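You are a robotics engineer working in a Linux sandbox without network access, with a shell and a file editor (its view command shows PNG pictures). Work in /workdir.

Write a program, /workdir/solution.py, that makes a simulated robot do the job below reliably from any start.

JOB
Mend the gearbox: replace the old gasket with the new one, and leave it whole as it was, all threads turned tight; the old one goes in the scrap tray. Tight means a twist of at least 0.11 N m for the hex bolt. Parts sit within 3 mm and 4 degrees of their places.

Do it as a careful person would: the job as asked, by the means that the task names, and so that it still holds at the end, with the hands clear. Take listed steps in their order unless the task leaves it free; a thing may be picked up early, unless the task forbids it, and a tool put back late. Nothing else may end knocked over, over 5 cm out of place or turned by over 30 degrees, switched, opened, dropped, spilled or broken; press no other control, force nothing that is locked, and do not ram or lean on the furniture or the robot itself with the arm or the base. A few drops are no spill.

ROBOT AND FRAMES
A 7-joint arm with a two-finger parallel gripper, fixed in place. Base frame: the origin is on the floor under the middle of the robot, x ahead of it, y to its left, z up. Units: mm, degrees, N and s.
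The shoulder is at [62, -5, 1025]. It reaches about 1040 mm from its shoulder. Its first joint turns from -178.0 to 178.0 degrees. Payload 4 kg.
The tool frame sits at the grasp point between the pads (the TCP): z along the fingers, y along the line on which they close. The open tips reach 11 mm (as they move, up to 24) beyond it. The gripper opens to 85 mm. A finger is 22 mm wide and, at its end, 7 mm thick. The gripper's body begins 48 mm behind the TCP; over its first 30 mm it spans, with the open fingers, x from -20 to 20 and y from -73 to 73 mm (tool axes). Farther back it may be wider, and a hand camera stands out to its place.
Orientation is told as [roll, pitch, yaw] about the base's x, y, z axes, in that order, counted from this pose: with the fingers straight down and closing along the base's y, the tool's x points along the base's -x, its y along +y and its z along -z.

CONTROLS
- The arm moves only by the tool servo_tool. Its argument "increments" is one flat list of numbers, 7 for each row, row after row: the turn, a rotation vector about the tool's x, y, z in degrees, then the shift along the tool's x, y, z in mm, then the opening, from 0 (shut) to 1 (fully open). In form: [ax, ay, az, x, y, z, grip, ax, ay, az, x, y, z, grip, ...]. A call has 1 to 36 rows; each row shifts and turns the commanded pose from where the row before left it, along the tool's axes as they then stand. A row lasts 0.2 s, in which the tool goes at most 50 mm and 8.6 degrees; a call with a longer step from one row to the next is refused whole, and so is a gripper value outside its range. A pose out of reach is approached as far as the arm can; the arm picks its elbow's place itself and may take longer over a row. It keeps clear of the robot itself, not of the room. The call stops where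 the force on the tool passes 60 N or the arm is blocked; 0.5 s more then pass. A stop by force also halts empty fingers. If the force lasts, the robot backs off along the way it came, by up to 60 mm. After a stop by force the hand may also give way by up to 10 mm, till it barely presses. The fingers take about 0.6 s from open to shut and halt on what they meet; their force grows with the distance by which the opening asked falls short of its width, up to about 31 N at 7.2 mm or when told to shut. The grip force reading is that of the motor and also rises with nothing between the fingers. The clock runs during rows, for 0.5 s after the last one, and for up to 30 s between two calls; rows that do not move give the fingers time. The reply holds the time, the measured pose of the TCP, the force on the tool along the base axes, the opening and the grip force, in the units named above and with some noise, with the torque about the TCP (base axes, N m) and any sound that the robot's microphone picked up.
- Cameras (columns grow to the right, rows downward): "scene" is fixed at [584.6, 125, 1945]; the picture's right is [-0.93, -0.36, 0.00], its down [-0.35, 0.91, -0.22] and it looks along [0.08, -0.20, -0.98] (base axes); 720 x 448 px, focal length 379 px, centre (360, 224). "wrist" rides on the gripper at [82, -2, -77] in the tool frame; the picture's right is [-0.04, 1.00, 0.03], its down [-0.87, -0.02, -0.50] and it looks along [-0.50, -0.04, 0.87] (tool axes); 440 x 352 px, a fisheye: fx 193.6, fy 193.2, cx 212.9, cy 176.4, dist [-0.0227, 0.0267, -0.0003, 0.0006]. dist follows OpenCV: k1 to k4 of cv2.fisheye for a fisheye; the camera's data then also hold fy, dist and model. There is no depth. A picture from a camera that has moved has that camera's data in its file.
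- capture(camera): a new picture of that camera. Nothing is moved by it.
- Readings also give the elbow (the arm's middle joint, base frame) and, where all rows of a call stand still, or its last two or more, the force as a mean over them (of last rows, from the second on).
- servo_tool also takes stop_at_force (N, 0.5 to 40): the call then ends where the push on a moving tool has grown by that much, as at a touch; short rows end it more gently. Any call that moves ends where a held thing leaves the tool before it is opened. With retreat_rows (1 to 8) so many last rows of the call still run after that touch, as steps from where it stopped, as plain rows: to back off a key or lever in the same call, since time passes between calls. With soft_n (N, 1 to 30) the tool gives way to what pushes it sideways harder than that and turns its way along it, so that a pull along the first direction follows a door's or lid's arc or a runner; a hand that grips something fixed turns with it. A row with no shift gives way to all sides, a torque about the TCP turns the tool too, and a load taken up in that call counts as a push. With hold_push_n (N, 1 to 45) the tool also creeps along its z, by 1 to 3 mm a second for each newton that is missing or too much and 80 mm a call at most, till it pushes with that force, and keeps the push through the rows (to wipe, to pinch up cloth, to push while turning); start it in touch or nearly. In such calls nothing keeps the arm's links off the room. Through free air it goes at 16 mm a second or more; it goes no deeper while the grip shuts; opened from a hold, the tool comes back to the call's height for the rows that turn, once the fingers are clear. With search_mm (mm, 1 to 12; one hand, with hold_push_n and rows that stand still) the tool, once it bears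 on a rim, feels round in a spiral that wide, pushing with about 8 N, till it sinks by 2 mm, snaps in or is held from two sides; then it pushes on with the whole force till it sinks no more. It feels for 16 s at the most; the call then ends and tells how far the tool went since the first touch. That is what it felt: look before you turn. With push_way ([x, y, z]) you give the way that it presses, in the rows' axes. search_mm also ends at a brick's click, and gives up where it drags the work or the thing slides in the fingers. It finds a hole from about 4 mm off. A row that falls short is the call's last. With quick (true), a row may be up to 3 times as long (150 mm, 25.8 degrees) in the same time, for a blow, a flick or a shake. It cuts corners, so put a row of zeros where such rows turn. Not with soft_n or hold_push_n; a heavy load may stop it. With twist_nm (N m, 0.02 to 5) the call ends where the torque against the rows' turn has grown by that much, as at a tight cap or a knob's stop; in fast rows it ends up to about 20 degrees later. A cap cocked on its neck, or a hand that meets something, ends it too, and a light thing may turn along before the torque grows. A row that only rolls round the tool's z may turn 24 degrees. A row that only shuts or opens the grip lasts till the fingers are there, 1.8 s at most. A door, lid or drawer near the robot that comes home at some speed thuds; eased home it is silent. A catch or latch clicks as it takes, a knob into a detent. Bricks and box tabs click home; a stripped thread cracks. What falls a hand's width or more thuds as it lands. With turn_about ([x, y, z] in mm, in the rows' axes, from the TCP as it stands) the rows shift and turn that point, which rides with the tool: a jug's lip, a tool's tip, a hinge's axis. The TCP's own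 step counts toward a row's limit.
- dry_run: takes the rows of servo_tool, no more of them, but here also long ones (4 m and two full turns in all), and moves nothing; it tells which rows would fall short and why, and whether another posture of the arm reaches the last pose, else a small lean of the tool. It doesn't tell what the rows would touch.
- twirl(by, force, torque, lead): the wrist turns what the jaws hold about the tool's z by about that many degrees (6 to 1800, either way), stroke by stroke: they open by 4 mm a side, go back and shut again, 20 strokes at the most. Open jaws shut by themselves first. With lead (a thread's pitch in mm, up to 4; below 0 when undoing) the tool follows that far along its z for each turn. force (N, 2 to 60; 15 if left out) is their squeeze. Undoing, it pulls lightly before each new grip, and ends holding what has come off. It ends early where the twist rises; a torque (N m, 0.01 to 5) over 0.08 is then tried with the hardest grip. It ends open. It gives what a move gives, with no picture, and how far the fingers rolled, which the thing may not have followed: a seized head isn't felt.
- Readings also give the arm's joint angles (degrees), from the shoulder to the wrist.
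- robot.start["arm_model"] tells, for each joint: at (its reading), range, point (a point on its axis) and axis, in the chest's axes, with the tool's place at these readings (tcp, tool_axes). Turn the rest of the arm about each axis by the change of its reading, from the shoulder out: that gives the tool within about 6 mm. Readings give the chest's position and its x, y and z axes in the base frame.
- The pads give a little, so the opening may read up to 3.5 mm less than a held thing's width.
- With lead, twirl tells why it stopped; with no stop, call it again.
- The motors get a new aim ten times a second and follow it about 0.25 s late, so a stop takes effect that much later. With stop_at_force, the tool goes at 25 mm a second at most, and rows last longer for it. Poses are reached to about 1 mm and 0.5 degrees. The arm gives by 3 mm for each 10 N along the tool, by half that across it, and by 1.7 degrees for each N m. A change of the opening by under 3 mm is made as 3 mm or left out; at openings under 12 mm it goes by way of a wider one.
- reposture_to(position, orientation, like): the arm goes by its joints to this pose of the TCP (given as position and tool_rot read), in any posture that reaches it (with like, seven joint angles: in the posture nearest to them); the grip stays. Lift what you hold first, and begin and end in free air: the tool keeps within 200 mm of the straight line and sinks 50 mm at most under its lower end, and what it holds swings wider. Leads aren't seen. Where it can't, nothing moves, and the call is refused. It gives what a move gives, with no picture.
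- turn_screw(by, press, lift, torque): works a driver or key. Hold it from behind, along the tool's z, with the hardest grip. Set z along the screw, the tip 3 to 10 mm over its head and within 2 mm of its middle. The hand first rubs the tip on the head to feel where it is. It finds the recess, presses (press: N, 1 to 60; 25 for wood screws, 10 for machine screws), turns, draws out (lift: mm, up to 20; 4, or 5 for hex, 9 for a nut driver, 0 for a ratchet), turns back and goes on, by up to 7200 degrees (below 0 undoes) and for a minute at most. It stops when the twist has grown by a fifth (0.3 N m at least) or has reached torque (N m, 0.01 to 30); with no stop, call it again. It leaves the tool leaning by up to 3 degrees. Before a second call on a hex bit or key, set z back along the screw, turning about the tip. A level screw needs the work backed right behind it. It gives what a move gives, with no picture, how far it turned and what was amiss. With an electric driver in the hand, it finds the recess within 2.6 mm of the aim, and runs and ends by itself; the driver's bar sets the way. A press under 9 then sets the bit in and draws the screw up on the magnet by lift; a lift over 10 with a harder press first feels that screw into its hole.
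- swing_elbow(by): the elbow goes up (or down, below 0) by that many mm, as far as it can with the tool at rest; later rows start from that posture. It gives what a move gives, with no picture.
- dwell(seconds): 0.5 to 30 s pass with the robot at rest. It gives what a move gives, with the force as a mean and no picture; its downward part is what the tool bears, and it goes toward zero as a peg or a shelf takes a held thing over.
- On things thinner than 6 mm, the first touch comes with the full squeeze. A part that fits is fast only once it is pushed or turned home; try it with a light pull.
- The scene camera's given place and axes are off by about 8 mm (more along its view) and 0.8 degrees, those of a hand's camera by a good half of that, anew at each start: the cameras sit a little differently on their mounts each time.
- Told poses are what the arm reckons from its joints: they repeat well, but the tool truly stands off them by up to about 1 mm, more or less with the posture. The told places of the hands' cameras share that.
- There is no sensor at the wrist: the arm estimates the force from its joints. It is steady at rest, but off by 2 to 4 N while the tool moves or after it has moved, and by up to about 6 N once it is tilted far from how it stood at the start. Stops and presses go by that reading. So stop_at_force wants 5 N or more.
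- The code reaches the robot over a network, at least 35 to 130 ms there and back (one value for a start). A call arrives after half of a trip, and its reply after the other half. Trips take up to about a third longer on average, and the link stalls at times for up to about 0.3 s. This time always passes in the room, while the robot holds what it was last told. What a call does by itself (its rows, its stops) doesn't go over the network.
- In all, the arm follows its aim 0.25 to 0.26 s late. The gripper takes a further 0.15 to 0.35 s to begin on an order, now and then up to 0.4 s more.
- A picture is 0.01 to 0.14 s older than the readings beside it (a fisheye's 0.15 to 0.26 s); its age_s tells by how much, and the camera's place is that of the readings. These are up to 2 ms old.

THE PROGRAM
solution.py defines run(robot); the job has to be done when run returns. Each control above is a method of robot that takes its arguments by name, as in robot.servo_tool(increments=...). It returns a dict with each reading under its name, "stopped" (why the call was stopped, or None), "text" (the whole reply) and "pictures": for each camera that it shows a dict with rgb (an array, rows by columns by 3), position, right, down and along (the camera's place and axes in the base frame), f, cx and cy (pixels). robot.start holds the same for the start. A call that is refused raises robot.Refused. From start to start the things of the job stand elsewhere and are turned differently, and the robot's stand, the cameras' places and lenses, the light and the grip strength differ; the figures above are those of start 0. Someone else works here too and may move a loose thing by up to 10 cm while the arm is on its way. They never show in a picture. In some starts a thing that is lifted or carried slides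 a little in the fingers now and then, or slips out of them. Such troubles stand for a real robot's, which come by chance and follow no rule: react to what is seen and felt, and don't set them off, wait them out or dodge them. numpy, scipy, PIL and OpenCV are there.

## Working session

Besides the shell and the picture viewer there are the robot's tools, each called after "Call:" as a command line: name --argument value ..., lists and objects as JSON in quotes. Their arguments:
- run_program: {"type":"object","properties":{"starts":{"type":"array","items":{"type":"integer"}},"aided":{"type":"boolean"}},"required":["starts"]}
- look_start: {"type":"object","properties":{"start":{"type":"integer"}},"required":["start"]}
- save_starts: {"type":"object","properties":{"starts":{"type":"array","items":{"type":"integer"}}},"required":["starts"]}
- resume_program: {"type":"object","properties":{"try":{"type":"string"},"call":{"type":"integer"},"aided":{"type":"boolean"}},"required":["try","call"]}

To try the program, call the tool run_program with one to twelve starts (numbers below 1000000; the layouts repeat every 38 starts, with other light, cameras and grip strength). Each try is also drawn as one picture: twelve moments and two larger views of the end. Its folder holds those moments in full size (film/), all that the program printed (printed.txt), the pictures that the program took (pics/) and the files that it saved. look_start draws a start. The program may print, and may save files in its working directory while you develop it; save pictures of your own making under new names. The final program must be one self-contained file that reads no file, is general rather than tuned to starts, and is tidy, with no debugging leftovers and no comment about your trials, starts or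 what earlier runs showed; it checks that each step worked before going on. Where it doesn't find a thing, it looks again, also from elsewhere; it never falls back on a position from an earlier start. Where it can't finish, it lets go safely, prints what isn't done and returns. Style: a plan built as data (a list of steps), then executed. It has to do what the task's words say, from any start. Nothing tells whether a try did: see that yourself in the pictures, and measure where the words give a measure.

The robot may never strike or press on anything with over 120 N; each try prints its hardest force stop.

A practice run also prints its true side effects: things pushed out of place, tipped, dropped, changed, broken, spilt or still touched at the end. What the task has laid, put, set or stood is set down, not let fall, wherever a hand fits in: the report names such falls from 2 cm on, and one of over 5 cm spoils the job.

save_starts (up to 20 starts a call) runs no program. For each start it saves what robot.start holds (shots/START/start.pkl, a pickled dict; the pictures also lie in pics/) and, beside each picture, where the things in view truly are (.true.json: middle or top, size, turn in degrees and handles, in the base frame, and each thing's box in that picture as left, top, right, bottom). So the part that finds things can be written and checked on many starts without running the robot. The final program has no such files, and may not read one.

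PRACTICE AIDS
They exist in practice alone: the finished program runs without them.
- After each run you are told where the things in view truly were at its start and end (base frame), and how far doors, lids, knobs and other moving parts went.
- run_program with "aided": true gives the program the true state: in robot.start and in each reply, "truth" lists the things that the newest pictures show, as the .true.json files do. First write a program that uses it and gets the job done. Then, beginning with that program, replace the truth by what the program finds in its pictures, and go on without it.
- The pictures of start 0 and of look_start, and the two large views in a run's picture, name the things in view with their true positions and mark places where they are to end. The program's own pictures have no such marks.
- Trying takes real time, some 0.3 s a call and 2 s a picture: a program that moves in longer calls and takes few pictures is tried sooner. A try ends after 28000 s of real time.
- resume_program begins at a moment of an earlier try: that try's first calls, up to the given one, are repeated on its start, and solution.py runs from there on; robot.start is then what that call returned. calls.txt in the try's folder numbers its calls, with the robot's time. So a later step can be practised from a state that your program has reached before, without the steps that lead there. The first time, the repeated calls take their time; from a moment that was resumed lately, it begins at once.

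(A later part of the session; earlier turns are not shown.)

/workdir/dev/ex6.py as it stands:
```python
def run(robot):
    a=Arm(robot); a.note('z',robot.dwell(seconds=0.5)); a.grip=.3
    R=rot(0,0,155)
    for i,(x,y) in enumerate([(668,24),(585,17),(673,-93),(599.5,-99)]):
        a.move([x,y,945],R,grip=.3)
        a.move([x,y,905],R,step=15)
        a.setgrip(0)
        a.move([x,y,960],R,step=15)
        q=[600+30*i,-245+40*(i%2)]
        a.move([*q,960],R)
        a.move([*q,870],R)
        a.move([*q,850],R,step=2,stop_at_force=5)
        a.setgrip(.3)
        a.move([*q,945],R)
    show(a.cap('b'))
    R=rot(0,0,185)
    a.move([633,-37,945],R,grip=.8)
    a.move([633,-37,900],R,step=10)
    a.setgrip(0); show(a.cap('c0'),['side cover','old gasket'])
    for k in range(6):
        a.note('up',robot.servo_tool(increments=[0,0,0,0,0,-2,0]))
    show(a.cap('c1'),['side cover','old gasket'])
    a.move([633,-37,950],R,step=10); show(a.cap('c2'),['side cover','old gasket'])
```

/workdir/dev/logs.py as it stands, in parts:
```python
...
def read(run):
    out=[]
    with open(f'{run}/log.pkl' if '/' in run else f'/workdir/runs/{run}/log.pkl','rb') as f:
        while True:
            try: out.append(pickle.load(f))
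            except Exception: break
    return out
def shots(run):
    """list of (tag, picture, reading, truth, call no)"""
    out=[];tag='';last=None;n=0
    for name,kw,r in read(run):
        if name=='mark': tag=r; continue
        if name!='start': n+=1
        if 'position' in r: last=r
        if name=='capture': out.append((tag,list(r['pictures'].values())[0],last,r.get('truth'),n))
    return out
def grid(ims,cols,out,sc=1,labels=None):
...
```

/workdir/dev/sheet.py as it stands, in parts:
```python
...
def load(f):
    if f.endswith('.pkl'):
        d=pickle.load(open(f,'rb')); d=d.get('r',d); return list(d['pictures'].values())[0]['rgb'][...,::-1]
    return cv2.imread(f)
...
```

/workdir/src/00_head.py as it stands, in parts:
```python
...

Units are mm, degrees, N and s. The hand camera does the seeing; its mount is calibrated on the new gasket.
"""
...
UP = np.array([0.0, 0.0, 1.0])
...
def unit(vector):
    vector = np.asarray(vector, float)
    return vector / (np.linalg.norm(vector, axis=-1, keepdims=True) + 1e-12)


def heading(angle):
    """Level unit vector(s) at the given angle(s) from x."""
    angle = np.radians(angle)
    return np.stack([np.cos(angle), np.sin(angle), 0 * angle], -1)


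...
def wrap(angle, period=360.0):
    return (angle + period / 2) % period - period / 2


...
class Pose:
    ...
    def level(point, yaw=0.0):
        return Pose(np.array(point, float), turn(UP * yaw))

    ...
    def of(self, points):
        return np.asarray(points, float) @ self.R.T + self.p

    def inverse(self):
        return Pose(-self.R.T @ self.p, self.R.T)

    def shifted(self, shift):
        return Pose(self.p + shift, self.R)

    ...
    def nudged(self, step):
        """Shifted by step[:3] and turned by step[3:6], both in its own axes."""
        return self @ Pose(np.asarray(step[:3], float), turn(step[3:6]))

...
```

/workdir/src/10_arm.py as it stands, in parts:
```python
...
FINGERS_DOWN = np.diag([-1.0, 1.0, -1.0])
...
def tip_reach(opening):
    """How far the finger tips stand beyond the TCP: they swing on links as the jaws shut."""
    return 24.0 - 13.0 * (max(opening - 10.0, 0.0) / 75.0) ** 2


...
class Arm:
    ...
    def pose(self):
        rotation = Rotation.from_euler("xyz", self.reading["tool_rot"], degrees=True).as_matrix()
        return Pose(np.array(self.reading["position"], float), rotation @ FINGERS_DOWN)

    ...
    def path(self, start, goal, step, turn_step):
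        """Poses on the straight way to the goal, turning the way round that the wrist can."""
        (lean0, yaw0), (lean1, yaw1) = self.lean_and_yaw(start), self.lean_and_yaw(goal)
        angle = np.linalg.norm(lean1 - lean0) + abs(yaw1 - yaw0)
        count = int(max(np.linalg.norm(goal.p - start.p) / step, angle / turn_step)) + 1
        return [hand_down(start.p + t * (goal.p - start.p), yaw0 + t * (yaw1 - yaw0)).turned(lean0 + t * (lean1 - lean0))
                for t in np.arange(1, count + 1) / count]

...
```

View /workdir/tmp/a.png

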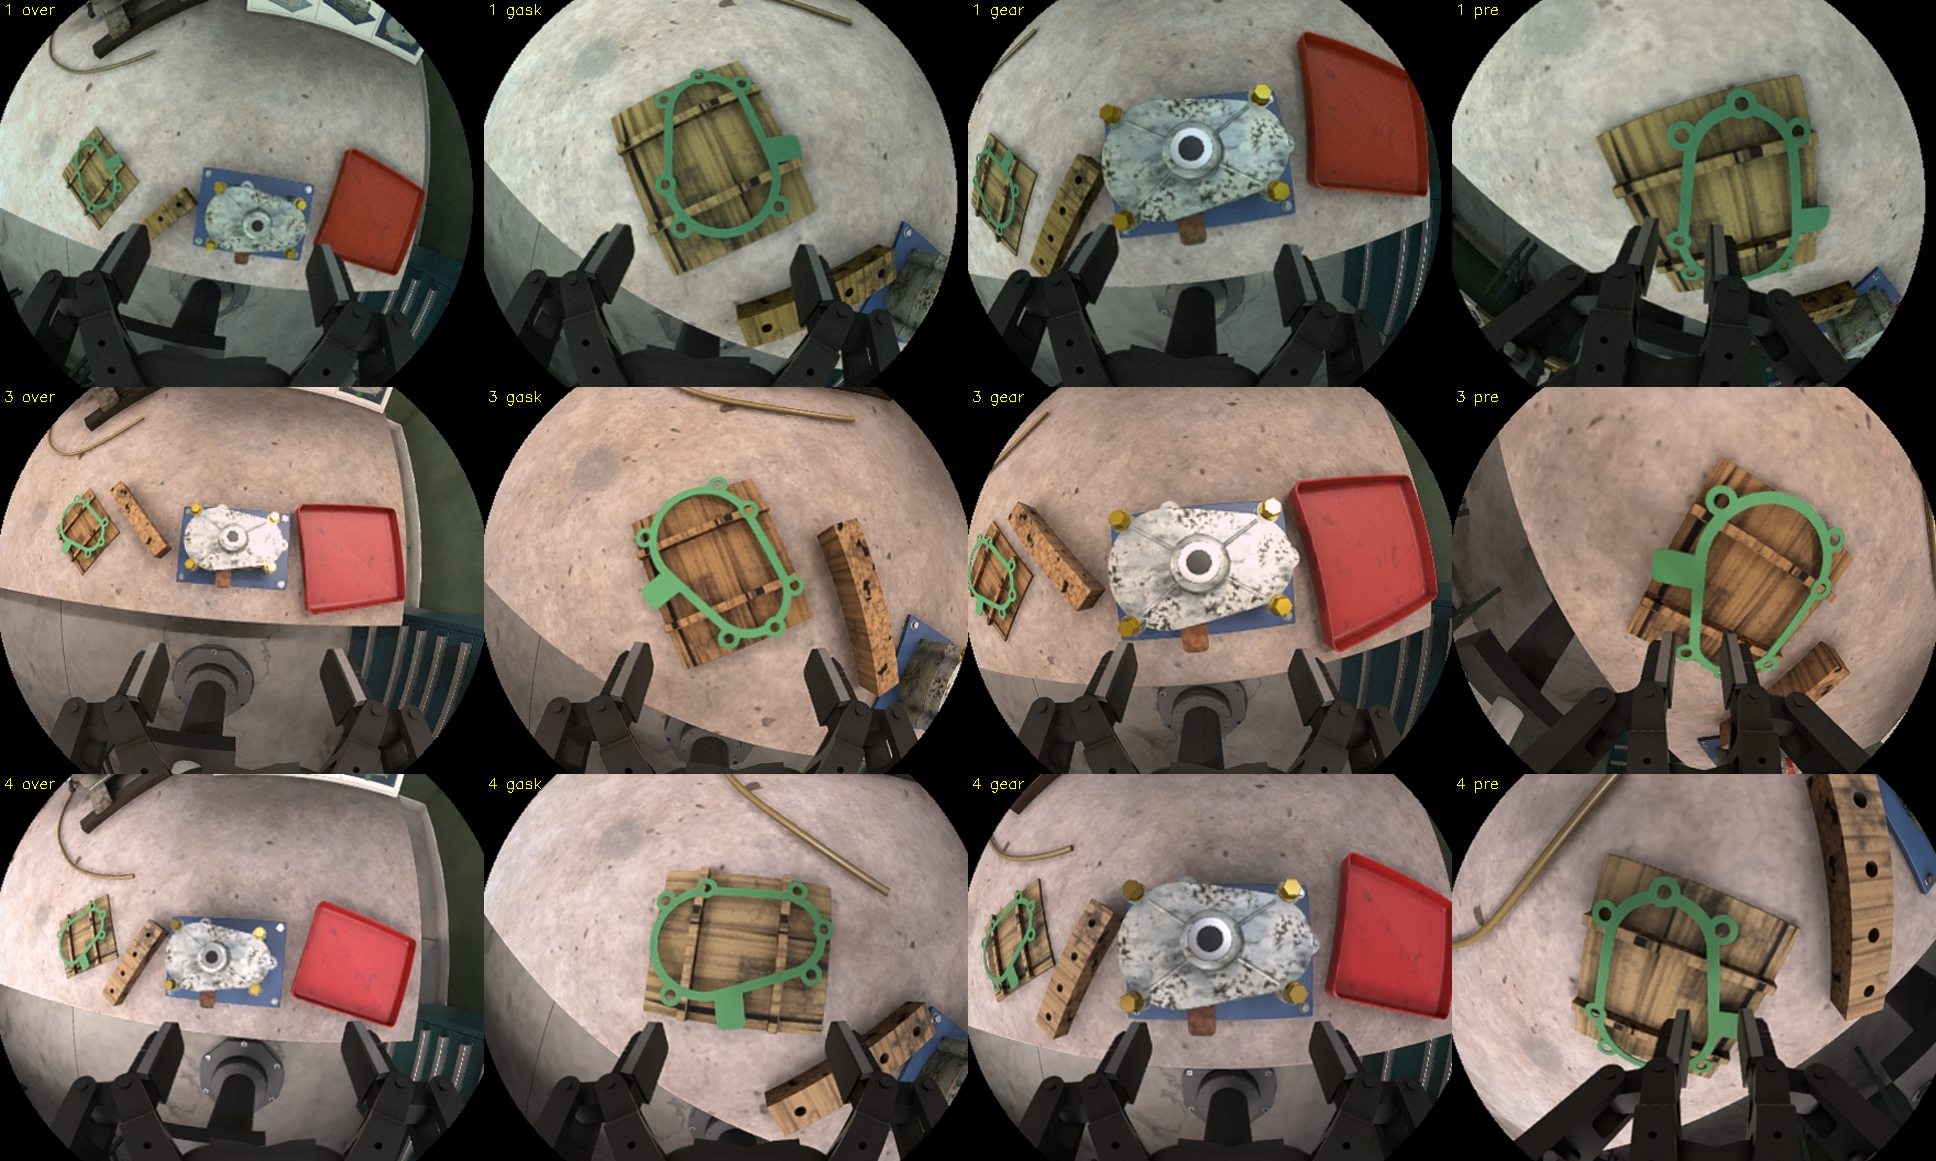

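```bash
cd /workdir && cat > src/20_view.py <<'E'
# ---------------------------------------------------------------- pictures

class View:
    """One picture with its camera; colours are given relative to the bench's."""

    def __init__(self, picture, hand=None, mount=np.zeros(6), white=np.ones(3)):
        left, _, right = np.linalg.svd(np.array([picture[k] for k in ("right", "down", "along")], float).T)
        self.told = Pose(np.array(picture["position"], float), left @ right)
        self.camera = self.told.nudged(mount)
        self.hand = hand
        self.focal = np.array([picture["f"], picture.get("fy", picture["f"])])
        self.centre = np.array([picture["cx"], picture["cy"]])
        self.fisheye = picture["dist"] if picture.get("model") == "fisheye" else None
        self.raw = np.asarray(picture["rgb"], np.float32)
        self.rgb = self.raw / np.float32(white / np.mean(white))
        self.valid = np.ones(self.raw.shape[:2], np.float32)

    def stretch(self, angle):
        return np.polyval([*self.fisheye[::-1], 1.0], angle ** 2)

    def pixels(self, points, camera=None):
        q = (camera or self.camera).inverse().of(points)
        if self.fisheye is None:
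            return q[..., :2] / np.maximum(q[..., 2:], 1.0) * self.focal + self.centre
        radius = np.hypot(q[..., 0], q[..., 1]) + 1e-9
        angle = np.arctan2(radius, q[..., 2])
        return q[..., :2] * (angle * self.stretch(angle) / radius)[..., None] * self.focal + self.centre

    def rays(self, pixels):
        flat = (np.asarray(pixels, float) - self.centre) / self.focal
        radius = np.linalg.norm(flat, axis=-1, keepdims=True) + 1e-12
        angle = np.arctan(radius)
        if self.fisheye is not None:
            angles = np.linspace(0, 1.7, 1000)
            angle = np.interp(radius, angles * self.stretch(angles), angles)
        return np.concatenate([flat / radius * np.sin(angle), np.cos(angle)], -1) @ self.camera.R.T

    def on_level(self, pixels, z):
        rays = self.rays(pixels)
        return self.camera.p + rays * (z - self.camera.p[2]) / np.minimum(rays[..., 2:], -1e-3)

    def sample(self, image, points):
        """The image's values where the points show; 0 outside of it."""
        pixels = np.float32(self.pixels(points))
        sheet = pixels.reshape(-1, pixels.shape[-2] if pixels.ndim > 1 else 1, 2)
        values = cv2.remap(np.float32(image), sheet[..., 0], sheet[..., 1], cv2.INTER_LINEAR)
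        return values.reshape(pixels.shape[:-1] + image.shape[2:])

    def hide(self, corners):
        """Mark what a convex body with these corners covers as not seen."""
        outline = cv2.convexHull(np.int32(np.round(np.clip(self.pixels(corners), -2000, 2000))).reshape(-1, 2))
        cv2.fillConvexPoly(self.valid, outline, 0.0)

    def hide_gripper(self, opening):
        rows, columns = np.indices(self.valid.shape)
        self.valid[np.hypot(columns - self.centre[0], rows - self.centre[1]) > 1.1 * self.focal[0]] = 0
        half, tip = opening / 2, tip_reach(opening)
        for side in (-1, 1):
            for depth, inner, outer, back, front in ((12, half - 0.7, half + 9, tip - 38, tip + 1),
                                                     (14, half, half + 19, tip - 60, tip - 22),
                                                     (20, half, half + 36, -45, tip - 38),
                                                     (22, 0, 70, -65, -44)):
                self.hide(self.hand.of([[x, side * y, z] for x in (-depth, 0, depth)
                                        for y in np.linspace(inner, outer, 3) for z in (back, front)]))

    def ratio(self, a, b):
        """Log ratio of two colour channels."""
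        return np.log((self.rgb[..., a] + 6) / (self.rgb[..., b] + 6))


def ramp(values, low, high):
    return np.float32(np.clip((values - low) / (high - low), 0, 1))


def green(view):
    return ramp(view.ratio(1, 0), 0.0, 0.5) * ramp(view.ratio(1, 2), 0.0, 0.2) * ramp(view.rgb[..., 1], 20, 45)


def blue(view):
    return ramp(view.ratio(2, 0), 0.1, 0.6) * ramp(view.ratio(2, 1), 0.0, 0.15) * ramp(view.rgb[..., 2], 20, 45)


def red(view):
    return ramp(view.ratio(0, 1), 0.3, 0.6) * ramp(view.ratio(0, 1) - view.ratio(1, 2), 0.0, 0.25)


def dark(view):
    return -np.log(view.rgb.mean(-1) + 10)


class Sheet:
    """A level square grid of points, onto which pictures are spread."""

    def __init__(self, middle, half, cell):
        steps = np.arange(-int(half / cell), int(half / cell) + 1) * cell
        self.points = np.asarray(middle, float) + np.stack([*np.meshgrid(steps, steps), np.zeros((len(steps),) * 2)], -1)
        self.cell = cell

    def spread(self, views, feature):
        """The feature's mean over the views that see each point, and the number of those views."""
        seen = np.array([view.sample(view.valid, self.points) for view in views])
        values = np.array([view.sample(feature(view), self.points) for view in views])
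        return np.float32((values * seen).sum(0) / np.maximum(seen.sum(0), 0.5)), seen.sum(0)

    def patches(self, mask, bridge=0.0):
        """The points of each connected patch of the mask, largest first; gaps up to bridge mm are closed."""
        size = 2 * int(bridge / self.cell / 2) + 1
        closed = cv2.morphologyEx(np.uint8(mask), cv2.MORPH_CLOSE, np.ones((size, size), np.uint8))
        labels, _ = ndimage.label(closed)
        found = [self.points[box][labels[box] == n + 1] for n, box in enumerate(ndimage.find_objects(labels))]
        return sorted(found, key=len, reverse=True)


def rectangle(points):
    """Pose (x along the long side) and size of the smallest rectangle round level points."""
    middle, size, angle = cv2.minAreaRect(np.float32(points[:, :2]))
    return Pose.level([*middle, points[0, 2]], angle + 90 * (size[0] < size[1])), np.sort(size)[::-1]


def find_edges(view, image, points, normals, search, least):
    """Where the image falls off most, within search mm along each outward normal.

    Returns which points were in sight, which of them have an edge, its pixel and its direction there.
    """
    offsets = np.linspace(-1, 1, 31) * (search + 1.0)
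    spacing = offsets[1] - offsets[0]
    lines = points[:, None] + normals[:, None] * offsets[:, None]
    in_sight = view.sample(view.valid, lines).min(1) > 0.9
    fall = -ndimage.gaussian_filter1d(view.sample(image, lines), 0.5 / spacing, axis=1, order=1, mode="nearest") / spacing
    peak = (fall * np.exp(-0.5 * (offsets / search) ** 2))[:, 2:-2].argmax(1) + 2
    near = np.abs(offsets - offsets[peak, None]) < 1.3
    height = np.where(near, fall, 0).max(1)
    weight = np.where(near, np.maximum(fall - 0.5 * height[:, None], 0), 0) + 1e-9
    edges = points + normals * ((weight @ offsets) / weight.sum(1))[:, None]
    return in_sight, in_sight & (height > least), view.pixels(edges)


def fit_outline(views, feature, outline, pose, free=(0, 1, 5), searches=(4, 2, 1.5), least=0.1, firm=1e-3):
    """Fit a body's edges (points and level outward normals) to the pictures, moving it along its free axes.

    Returns the pose and the share of the visible edge that was found in its place.
    """
    images, free = [feature(view) for view in views], list(free)
    share = 0.0
    for search in searches:
        matches, visible = match_outline(views, images, outline, pose, search, least)
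        if sum(len(match[1]) for match in matches) < 12:
            return pose, 0.0

        def moved(values, start=pose):
            step = np.zeros(6)
            step[free] = values
            return start.nudged(step)

        fit = least_squares(lambda values: np.r_[edge_misses(matches, moved(values)), firm * values],
                            np.zeros(len(free)), loss="cauchy", f_scale=search / 3)
        pose = moved(fit.x)
        share = np.sum(np.abs(edge_misses(matches, pose)) < 1.0) / visible
    return pose, share


def match_outline(views, images, outline, pose, search, least):
    points, normals = outline
    matches, visible = [], 0
    for view, image in zip(views, images):
        in_sight, found, pixels = find_edges(view, image, pose.of(points), normals @ pose.R.T, search, least)
        along = unit(view.pixels(pose.of(points + 0.1 * np.cross(UP, normals))) - view.pixels(pose.of(points)))
        matches.append((view, points[found], pixels[found], along[found][:, ::-1] * [1, -1]))
        visible += in_sight.sum()
    return matches, visible


def edge_misses(matches, pose, grow=1.0, mount=None):
    """Distances in pixels from the body's edges to those found."""
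    return np.concatenate([
        ((view.pixels(pose.of(points * grow), None if mount is None else view.told.nudged(mount)) - pixels) * across).sum(1)
        for view, points, pixels, across in matches])


E
cat > tmp/fitg.py <<'E'
import sys; sys.path.insert(0,'dev')
from logs import *
for f in ('00_head','10_arm','20_view'): exec(open(f'src/{f}.py').read())
np.set_printoptions(precision=2,suppress=True,linewidth=170)
names='ub Rb us Rs band eye hole pin_hole Au Av Bu Bv Cu Cv Du Dv P1u P1v P2u P2v tu tw tv tr'.split()
P=np.array([-25.3,48,41.5,36,8,9,4.3,4.3,-57.5,41.5,-57.5,-41.5,58.5,37,58.5,-37,-20,47.7,75.5,0,-10,11,-73.3,5])
def sdf(q,P):
    ub,Rb,us,Rs,band,eye,hole,ph=P[:8]; H=P[8:20].reshape(6,2); tu,tw,tv,tr=P[20:]
    u,v=q[...,0],q[...,1]
    sl=(Rb-Rs)/(us-ub); c=np.clip(u-np.abs(v)*sl/np.sqrt(1-sl*sl),ub,us)
    egg=np.hypot(u-c,v)-(Rb-sl*(c-ub))
    a,b=np.abs(u-tu)-tw+tr,np.abs(v-(tv-30)/2)-(-30-tv)/2+tr
    tab=np.hypot(np.maximum(a,0),np.maximum(b,0))+np.minimum(np.maximum(a,b),0)-tr
    d=np.linalg.norm(q[...,None,:2]-H,axis=-1)
    body=np.minimum(np.maximum(np.minimum(egg,tab),-egg-band),d.min(-1)-eye)
    return np.maximum(body,(np.array([hole]*4+[ph]*2)-d).max(-1))
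def outline(P,s):
    g=Sheet([0,0,0],95,1.5).points.reshape(-1,3); g=g[np.abs(sdf(g,P))<0.5]
    n=unit(np.stack([sdf(g+e,P)-sdf(g-e,P) for e in np.eye(3)*0.05],-1))
    return (g-n*sdf(g,P)[:,None])*s,n
D={}
for st in range(1,7):
    S=shots(f'012_start{st}'); white=np.median(S[0][1]['rgb'][60:120,150:290].reshape(-1,3),0)
    V=[]
    for tag,pic,rd,tr,n in S:
        if tag=='gask':
            h=Pose(np.array(rd['position']),Rotation.from_euler('xyz',rd['tool_rot'],degrees=True).as_matrix()@FINGERS_DOWN)
            v=View(pic,h,white=white); v.hide_gripper(85); V.append(v); t=[t for t in tr if t['name']=='new gasket'][0]
    s=t['size'][0]/158
    D[st]=dict(V=V,t=t,s=s,pose=Pose.level(np.array(t['centre'])+[0,0,.8],t['yaw']).nudged([-5.5*s,8.3*s,0,0,0,0]),m=np.zeros(6))
for it in range(4):
    Q=[]
    for st,d in D.items():
        V=d['V']; ims=[green(v) for v in V]
        if it==0:
            M=[]
            for v,im in zip(V,ims):
                best=max((fit_outline([v],green,outline(P,d['s']),d['pose'].shifted([dx,dy,0]),free=(0,1,2,5),searches=(5,3,2)) for dx in(-5,0,5) for dy in (-5,0,5)),key=lambda x:x[1])
                M+=match_outline([v],[im],outline(P,d['s']),best[0],1.5,.1)[0]
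        else: M,vis=match_outline(V,ims,outline(P,d['s']),d['pose'],1.5,.1)
        f=least_squares(lambda x:np.r_[edge_misses(M,d['pose'].nudged([*x[:3],0,0,x[3]]),1+x[4]/100,x[5:]),x[5:]/[5,5,5,.5,.5,.5]*.5],np.r_[np.zeros(5),d['m']],loss='soft_l1',f_scale=.3)
        x=f.x; d['pose']=d['pose'].nudged([*x[:3],0,0,x[3]]); d['s']*=1+x[4]/100; d['m']=x[5:]
        for v in V: v.camera=v.told.nudged(d['m'])
        if it==3: print(st,'mount',d['m'],'len %.1f'%(d['s']*(P[18]+P[5]-P[0]+P[1])),d['t']['size'],'rms %.2f'%np.sqrt(np.mean(f.fun**2)),'err',d['pose'].of(np.array([(P[18]+P[5]+P[0]-P[1])/2,(P[17]+P[5]+P[22])/2,-.8])*d['s'])-d['t']['centre'],'%.1f'%wrap(d['pose'].yaw-d['t']['yaw']))
        for v,pts,pix,_ in M: Q.append(d['pose'].inverse().of(v.on_level(pix,d['pose'].p[2]))/d['s'])
    Q=np.concatenate(Q); P0=P.copy()
    P=least_squares(lambda p:np.r_[sdf(Q,p),(p-P0)*.1],P,loss='cauchy',f_scale=.3).x
print(dict(zip(names,np.round(P,2).tolist())))
ims=[]
for st in (1,3,4):
    for v in D[st]['V'][:2]:
        im=cv2.resize(np.uint8(v.raw*(0.6+0.4*v.valid[...,None])+(1-v.valid[...,None])*[0,0,60]),None,fx=1.5,fy=1.5)
        for p in v.pixels(D[st]['pose'].of(outline(P,D[st]['s'])[0])): im[int((p[1]+.5)*1.5),int((p[0]+.5)*1.5)]=(255,0,255)
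        ims.append(im)
grid(ims,3,'tmp/a.png')
E
time python3 tmp/fitg.py
```

```text
1 mount [ 5.73 -0.77  6.1  -0.3   0.44 -0.14] len 158.6 [157.0, 129.0, 2.0] rms 0.38 err [-0.39 -0.22 -0.27] -0.0
2 mount [-1.68  1.69  1.28 -0.02  0.14  0.04] len 162.9 [161.0, 133.0, 2.0] rms 0.74 err [-0.89  0.02 -0.57] -0.1
3 mount [-2.21 -5.14  5.83 -0.45 -0.26  0.12] len 159.6 [159.0, 131.0, 2.0] rms 0.38 err [ 0.56  0.57 -1.15] -0.1
4 mount [ 1.82  1.37  1.55  0.02 -0.06 -0.86] len 166.0 [164.0, 136.0, 2.0] rms 0.43 err [ 1.04  0.91 -0.98] 1.2
5 mount [-2.79 -3.61 -3.09  0.54  0.18  1.62] len 159.3 [158.0, 130.0, 2.0] rms 0.41 err [ 0.33 -0.1   0.31] -1.7
6 mount [ 2.63  1.9  -0.54  0.17  1.05  0.02] len 159.1 [156.0, 129.0, 1.0] rms 0.42 err [-1.01 -0.25 -1.89] 0.4
{'ub': -24.47, 'Rb': 49.0, 'us': 38.58, 'Rs': 37.91, 'band': 8.58, 'eye': 9.34, 'hole': 3.56, 'pin_hole': 3.27, 'Au': -56.66, 'Av': 41.13, 'Bu': -56.78, 'Bv': -41.14, 'Cu': 58.17, 'Cv': 36.18, 'Du': 58.11, 'Dv': -36.35, 'P1u': -19.65, 'P1v': 47.3, 'P2u': 74.97, 'P2v': -0.04, 'tu': -9.72, 'tw': 11.81, 'tv': -74.3, 'tr': 10.58}
real	0m9.714s
user	0m14.404s
sys	0m0.253s
```

View /workdir/tmp/a.png

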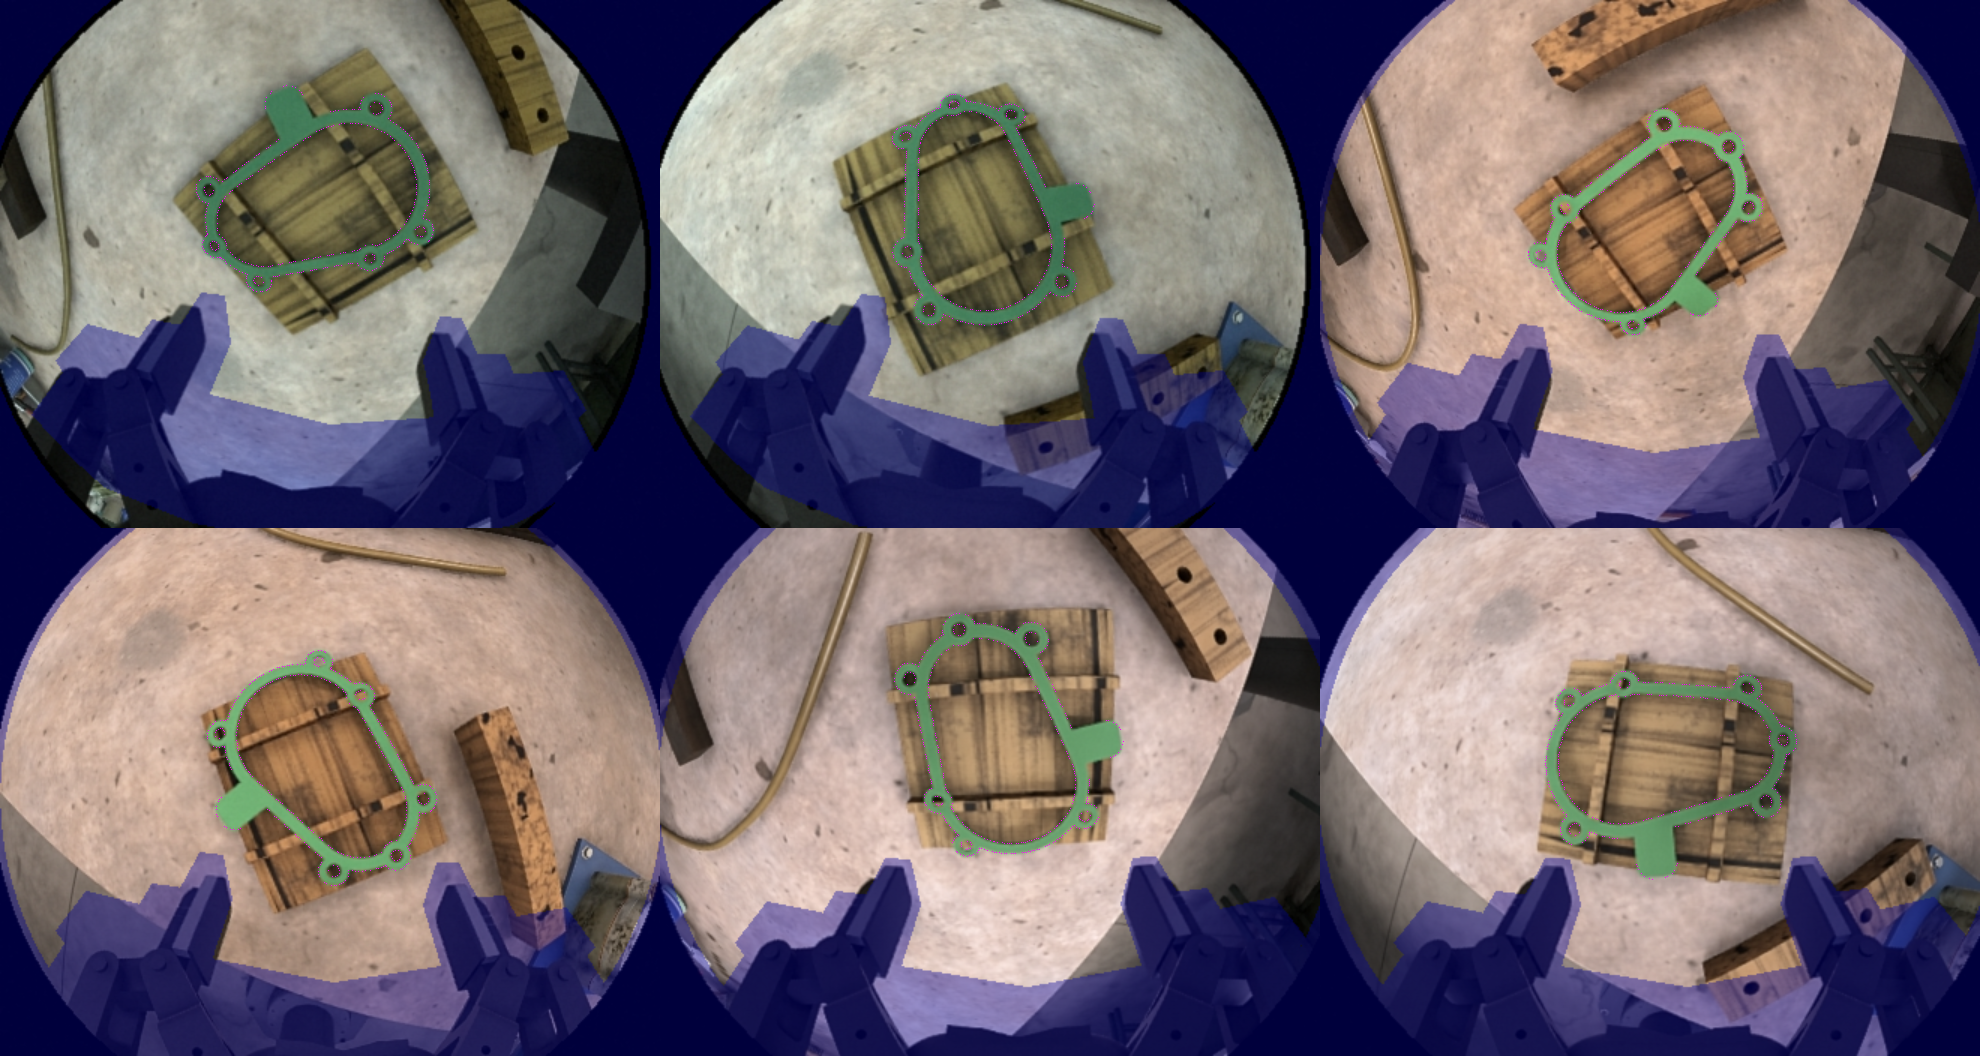

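```bash
cd /workdir && python3 - <<'E'
s=open('tmp/fitg.py').read()
s=s.replace("D={}","D={}\ngreen=lambda v:(v.rgb[...,1]-v.rgb[...,0])/60\nimport os\nTAGS=os.environ.get('TAGS','over').split()")
s=s.replace("if tag=='gask':","if tag=='gask' or tag in TAGS:").replace("v.hide_gripper(85); V.append(v); t=[t for t in tr if t['name']=='new gasket'][0]","v.hide_gripper(rd['width']); V.append(v); v.tag=tag; t=([t for t in tr if t['name']=='new gasket'] or [None])[0] if tag=='gask' else t").replace("    V=[]\n","    V=[]; t=None\n")
s=s.replace("            for v,im in zip(V,ims):\n","            for v,im in zip(V,ims):\n                if v.tag!='gask': continue\n")
s=s.replace("outline(P,d['s']),d['pose'],1.5,.1)","outline(P,d['s']),d['pose'],[0,5,3,2,2,2][it],.05)").replace("range(4)","range(6)").replace("it==3","it==5")
s=s.replace("for v,pts,pix,_ in M: Q.append","for v,pts,pix,_ in M:\n            if v.tag in('gask','pre'): Q.append")
s=s[:s.index("ims=[]\nfor st")]+'''
g=Sheet([0,-8,0],92,.25).points[::-1][90:-90]
im=np.mean([v.sample(v.rgb,d['pose'].of(g*d['s'])) for d in D.values() for v in d['V'] if v.tag=='gask'],0)
im=np.uint8(np.clip(im*1.3,0,255)); im[np.abs(sdf(g,P))<.1]=(255,0,255)
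grid([im],1,'tmp/a.png',1.3)
'''
open('tmp/fitg.py','w').write(s)
E
TAGS="over" python3 tmp/fitg.py;TAGS="over gear pre" python3 tmp/fitg.py
```

```text
1 mount [ 5.98 -0.69  5.31 -0.34  0.41 -0.34] len 158.8 [157.0, 129.0, 2.0] rms 0.16 err [-0.21 -0.25  0.36] 0.2
2 mount [-1.83  2.33  1.08  0.13  0.11  0.35] len 162.5 [161.0, 133.0, 2.0] rms 0.15 err [-0.54  0.01 -0.67] -0.4
3 mount [-2.47 -5.01  5.09 -0.44 -0.15 -0.12] len 159.7 [159.0, 131.0, 2.0] rms 0.15 err [ 0.34  0.47 -0.63] 0.1
4 mount [ 2.42  1.65  0.84  0.07 -0.32 -0.01] len 166.2 [164.0, 136.0, 2.0] rms 0.17 err [ 0.62  0.79 -0.49] 0.2
5 mount [-2.41 -3.75 -4.29  0.5   0.2   0.02] len 159.7 [158.0, 130.0, 2.0] rms 0.19 err [ 0.04 -0.33  0.9 ] -0.2
6 mount [3.05 1.81 0.14 0.12 0.9  0.2 ] len 158.4 [156.0, 129.0, 1.0] rms 0.19 err [-0.67 -0.31 -1.12] 0.2
{'ub': -24.55, 'Rb': 48.68, 'us': 38.72, 'Rs': 37.53, 'band': 7.89, 'eye': 9.19, 'hole': 4.19, 'pin_hole': 3.89, 'Au': -56.74, 'Av': 41.15, 'Bu': -56.78, 'Bv': -41.19, 'Cu': 58.1, 'Cv': 36.19, 'Du': 58.12, 'Dv': -36.27, 'P1u': -19.62, 'P1v': 47.27, 'P2u': 75.14, 'P2v': -0.03, 'tu': -9.68, 'tw': 11.4, 'tv': -72.92, 'tr': 6.9}
1 mount [ 6.21 -0.9   6.06 -0.36  0.33 -0.29] len 158.3 [157.0, 129.0, 2.0] rms 0.20 err [-0.2  -0.28  0.32] 0.1
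2 mount [-1.66  2.19  0.62  0.05  0.07  0.36] len 162.6 [161.0, 133.0, 2.0] rms 0.17 err [-0.61 -0.05 -0.35] -0.5
3 mount [-2.47 -4.89  4.95 -0.4  -0.14 -0.18] len 159.8 [159.0, 131.0, 2.0] rms 0.16 err [ 0.36  0.47 -0.66] 0.2
4 mount [ 2.26  1.56  0.06  0.02 -0.29  0.09] len 166.8 [164.0, 136.0, 2.0] rms 0.18 err [ 0.56  0.73 -0.43] 0.1
5 mount [-2.19 -4.02 -3.93  0.44  0.13  0.07] len 159.5 [158.0, 130.0, 2.0] rms 0.20 err [ 0.08 -0.3   0.88] -0.3
6 mount [3.32 1.89 0.4  0.15 0.83 0.2 ] len 158.2 [156.0, 129.0, 1.0] rms 0.20 err [-0.67 -0.3  -1.05] 0.2
{'ub': -24.53, 'Rb': 48.68, 'us': 38.73, 'Rs': 37.51, 'band': 7.88, 'eye': 9.2, 'hole': 4.21, 'pin_hole': 3.91, 'Au': -56.76, 'Av': 41.13, 'Bu': -56.75, 'Bv': -41.19, 'Cu': 58.09, 'Cv': 36.18, 'Du': 58.11, 'Dv': -36.26, 'P1u': -19.63, 'P1v': 47.27, 'P2u': 75.13, 'P2v': -0.01, 'tu': -9.68, 'tw': 11.43, 'tv': -72.91, 'tr': 6.86}
```

View /workdir/tmp/a.png

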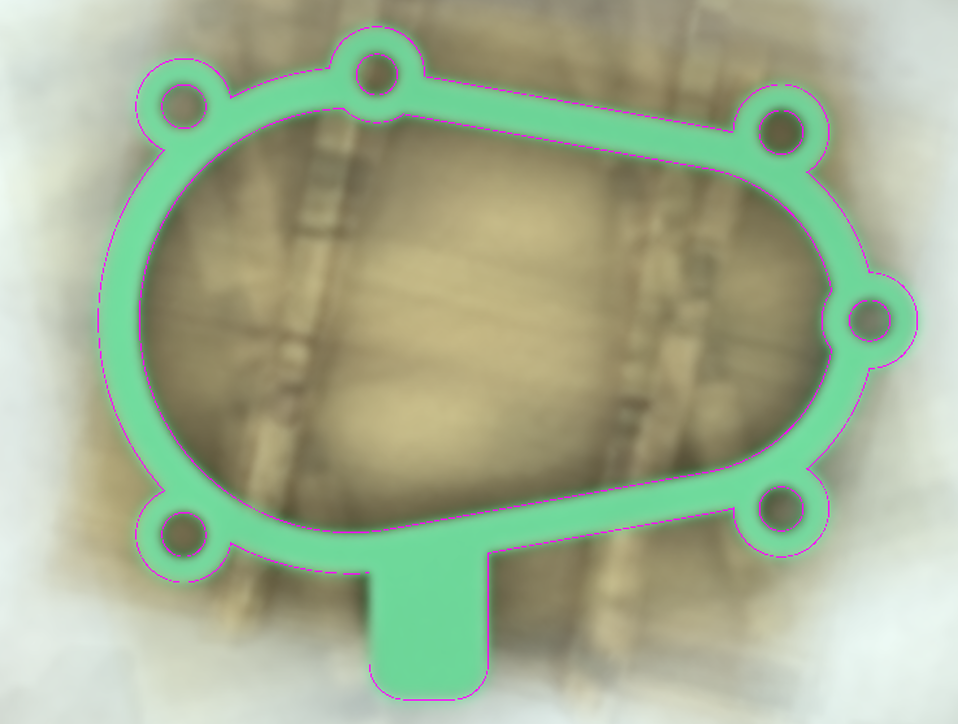

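```bash
cd /workdir && echo "
pickle.dump({k:(d['m'],d['s']) for k,d in D.items()},open('tmp/cal.pkl','wb'))" >> tmp/fitg.py && TAGS="over gear" python3 tmp/fitg.py >/dev/null; cat > tmp/fitb.py <<'E'
import sys,json; sys.path.insert(0,'dev')
from logs import *
for f in ('00_head','10_arm','20_view'): exec(open(f'src/{f}.py').read())
np.set_printoptions(precision=2,suppress=True,linewidth=170)
B=[];Z=[]
for st in range(38):
    T=sum([json.load(open(f'shots/{st}/pics/000_{c}.true.json'))['things'] for c in('scene','wrist')],[])
    c=[t for t in T if t['name']=='side cover'][0]; s=c['size'][0]/155.8
    F=Pose.level([*c['centre'][:2],c['foot_top_z'][0]],c['yaw'])
    B+=[F.inverse().of([*t['centre'][:2],t['foot_top_z'][1]])/s for t in T if t['name']=='hex bolt']
    tz=[t for t in T if t['name']=='scrap'][0]['top'][2]-3.9
    Z.append([(c['foot_top_z'][0]-tz)/s,(c['foot_top_z'][1]-c['foot_top_z'][0])/s,[t for t in T if t['name']=='new gasket'][0]['foot_top_z'][1]-tz])
B=np.array(B)
for a in(-1,1):
    for b in (-1,1):
        m=B[(B[:,0]*a>0)&(B[:,1]*b>0)]; print(m.mean(0),m.std(0),m[:,2].min(),m[:,2].max())
print(np.mean(Z,0),np.std(Z,0))
C=pickle.load(open('tmp/cal.pkl','rb'))
def circle(c,r,n=24): d=heading(np.arange(n)*360/n); return np.array(c)+r*d,d
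ims=[]
for st in range(1,7):
    S=shots(f'012_start{st}'); white=np.median(S[0][1]['rgb'][60:120,150:290].reshape(-1,3),0); m,s=C[st]; V=[]
    for tag,pic,rd,tr,n in S:
        if tag=='gear':
            h=Pose(np.array(rd['position']),Rotation.from_euler('xyz',rd['tool_rot'],degrees=True).as_matrix()@FINGERS_DOWN)
            v=View(pic,h,m,white); v.hide_gripper(85); V.append(v); v.tr=tr
    c=[t for t in V[1].tr if t['name']=='side cover'][0]
    F=Pose.level([*c['centre'][:2],c['foot_top_z'][0]],c['yaw']).nudged([-5.56*s,-3.05*s,0,0,0,0])
    d,sh=fit_outline(V,lambda v:-v.rgb.mean(-1)/100,circle([0,0,0],8.3*s),F.nudged([0,0,39.8*s,0,0,0]),free=(0,1,2),searches=(5,3,2))
    F2=d.nudged([0,0,-39.8*s,0,0,0]); e=[]
    for nrm,L,W in (((1,0,0),92,55),((-1,0,0),92,55),((0,1,0),68,80),((0,-1,0),68,80)):
        nrm=np.array(nrm,float); pts=np.cross(UP,nrm)*np.linspace(-W,W,40)[:,None]
        p,sh2=fit_outline(V,lambda v:(v.rgb[...,2]-v.rgb[...,1])/30,(pts,np.tile(nrm,(40,1))),F2.nudged([*(nrm*L*s+UP*-48*s),0,0,0]),free=(0,1,5),searches=(12,5,2),least=.05)
        e.append(f'{F2.inverse().of(p.p)@nrm/s:.1f}/{wrap(p.yaw-F.yaw):.1f}/{sh2:.1f}')
    print(st,'s %.3f %.3f'%(s,c['size'][0]/155.8),'disc',F.inverse().of(d.p)/s,'%.2f'%sh,e)
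    if st in(1,3,5):
        for v in V[2:]:
            ims.append(np.uint8(v.raw[40:220,95:345]))
grid(ims,3,'tmp/a.png',2.5)
E
python3 tmp/fitb.py
```

```text
[-62.5  -44.31  33.62] [0.44 0.49 0.87] 31.95897435897436 35.15
[-62.5   37.97  33.4 ] [0.52 0.56 0.79] 31.95897435897436 34.955128205128204
[ 52.31 -39.46  33.55] [0.47 0.57 0.77] 32.300000000000004 35.27547169811321
[52.33 32.98 33.53] [0.4  0.42 0.84] 31.95897435897436 35.27547169811321
[53.55 39.82 17.69] [0.42 0.4  0.92]
1 s 1.007 1.008 disc [ 1.5   0.64 41.22] 1.00 ['98.3/-0.3/0.7', '98.2/-0.7/0.4', '70.0/-0.3/0.7', '70.0/-0.2/0.6']
2 s 1.034 1.033 disc [ 1.21  0.4  39.94] 1.00 ['98.6/-0.8/0.5', '101.1/-0.6/0.5', '70.6/-0.4/0.8', '69.7/-0.2/0.5']
3 s 1.016 1.021 disc [ 1.36 -0.53 40.75] 1.00 ['100.0/-0.3/0.6', '98.7/-0.8/0.4', '70.4/-0.4/0.9', '68.9/-0.8/0.2']
4 s 1.057 1.053 disc [ 0.85 -0.05 40.5 ] 1.00 ['99.3/-0.3/0.6', '98.1/-0.2/0.4', '70.0/-0.4/0.8', '70.1/-0.3/0.5']
5 s 1.013 1.014 disc [ 1.59 -0.47 41.95] 0.99 ['99.4/0.1/0.5', '98.1/-0.0/0.5', '70.2/-0.0/0.9', '77.5/-1.8/0.0']
6 s 1.006 1.001 disc [ 0.75 -0.3  39.45] 0.98 ['98.5/-0.2/0.7', '99.4/0.6/0.4', '70.6/0.4/0.8', '69.7/0.4/0.5']
```

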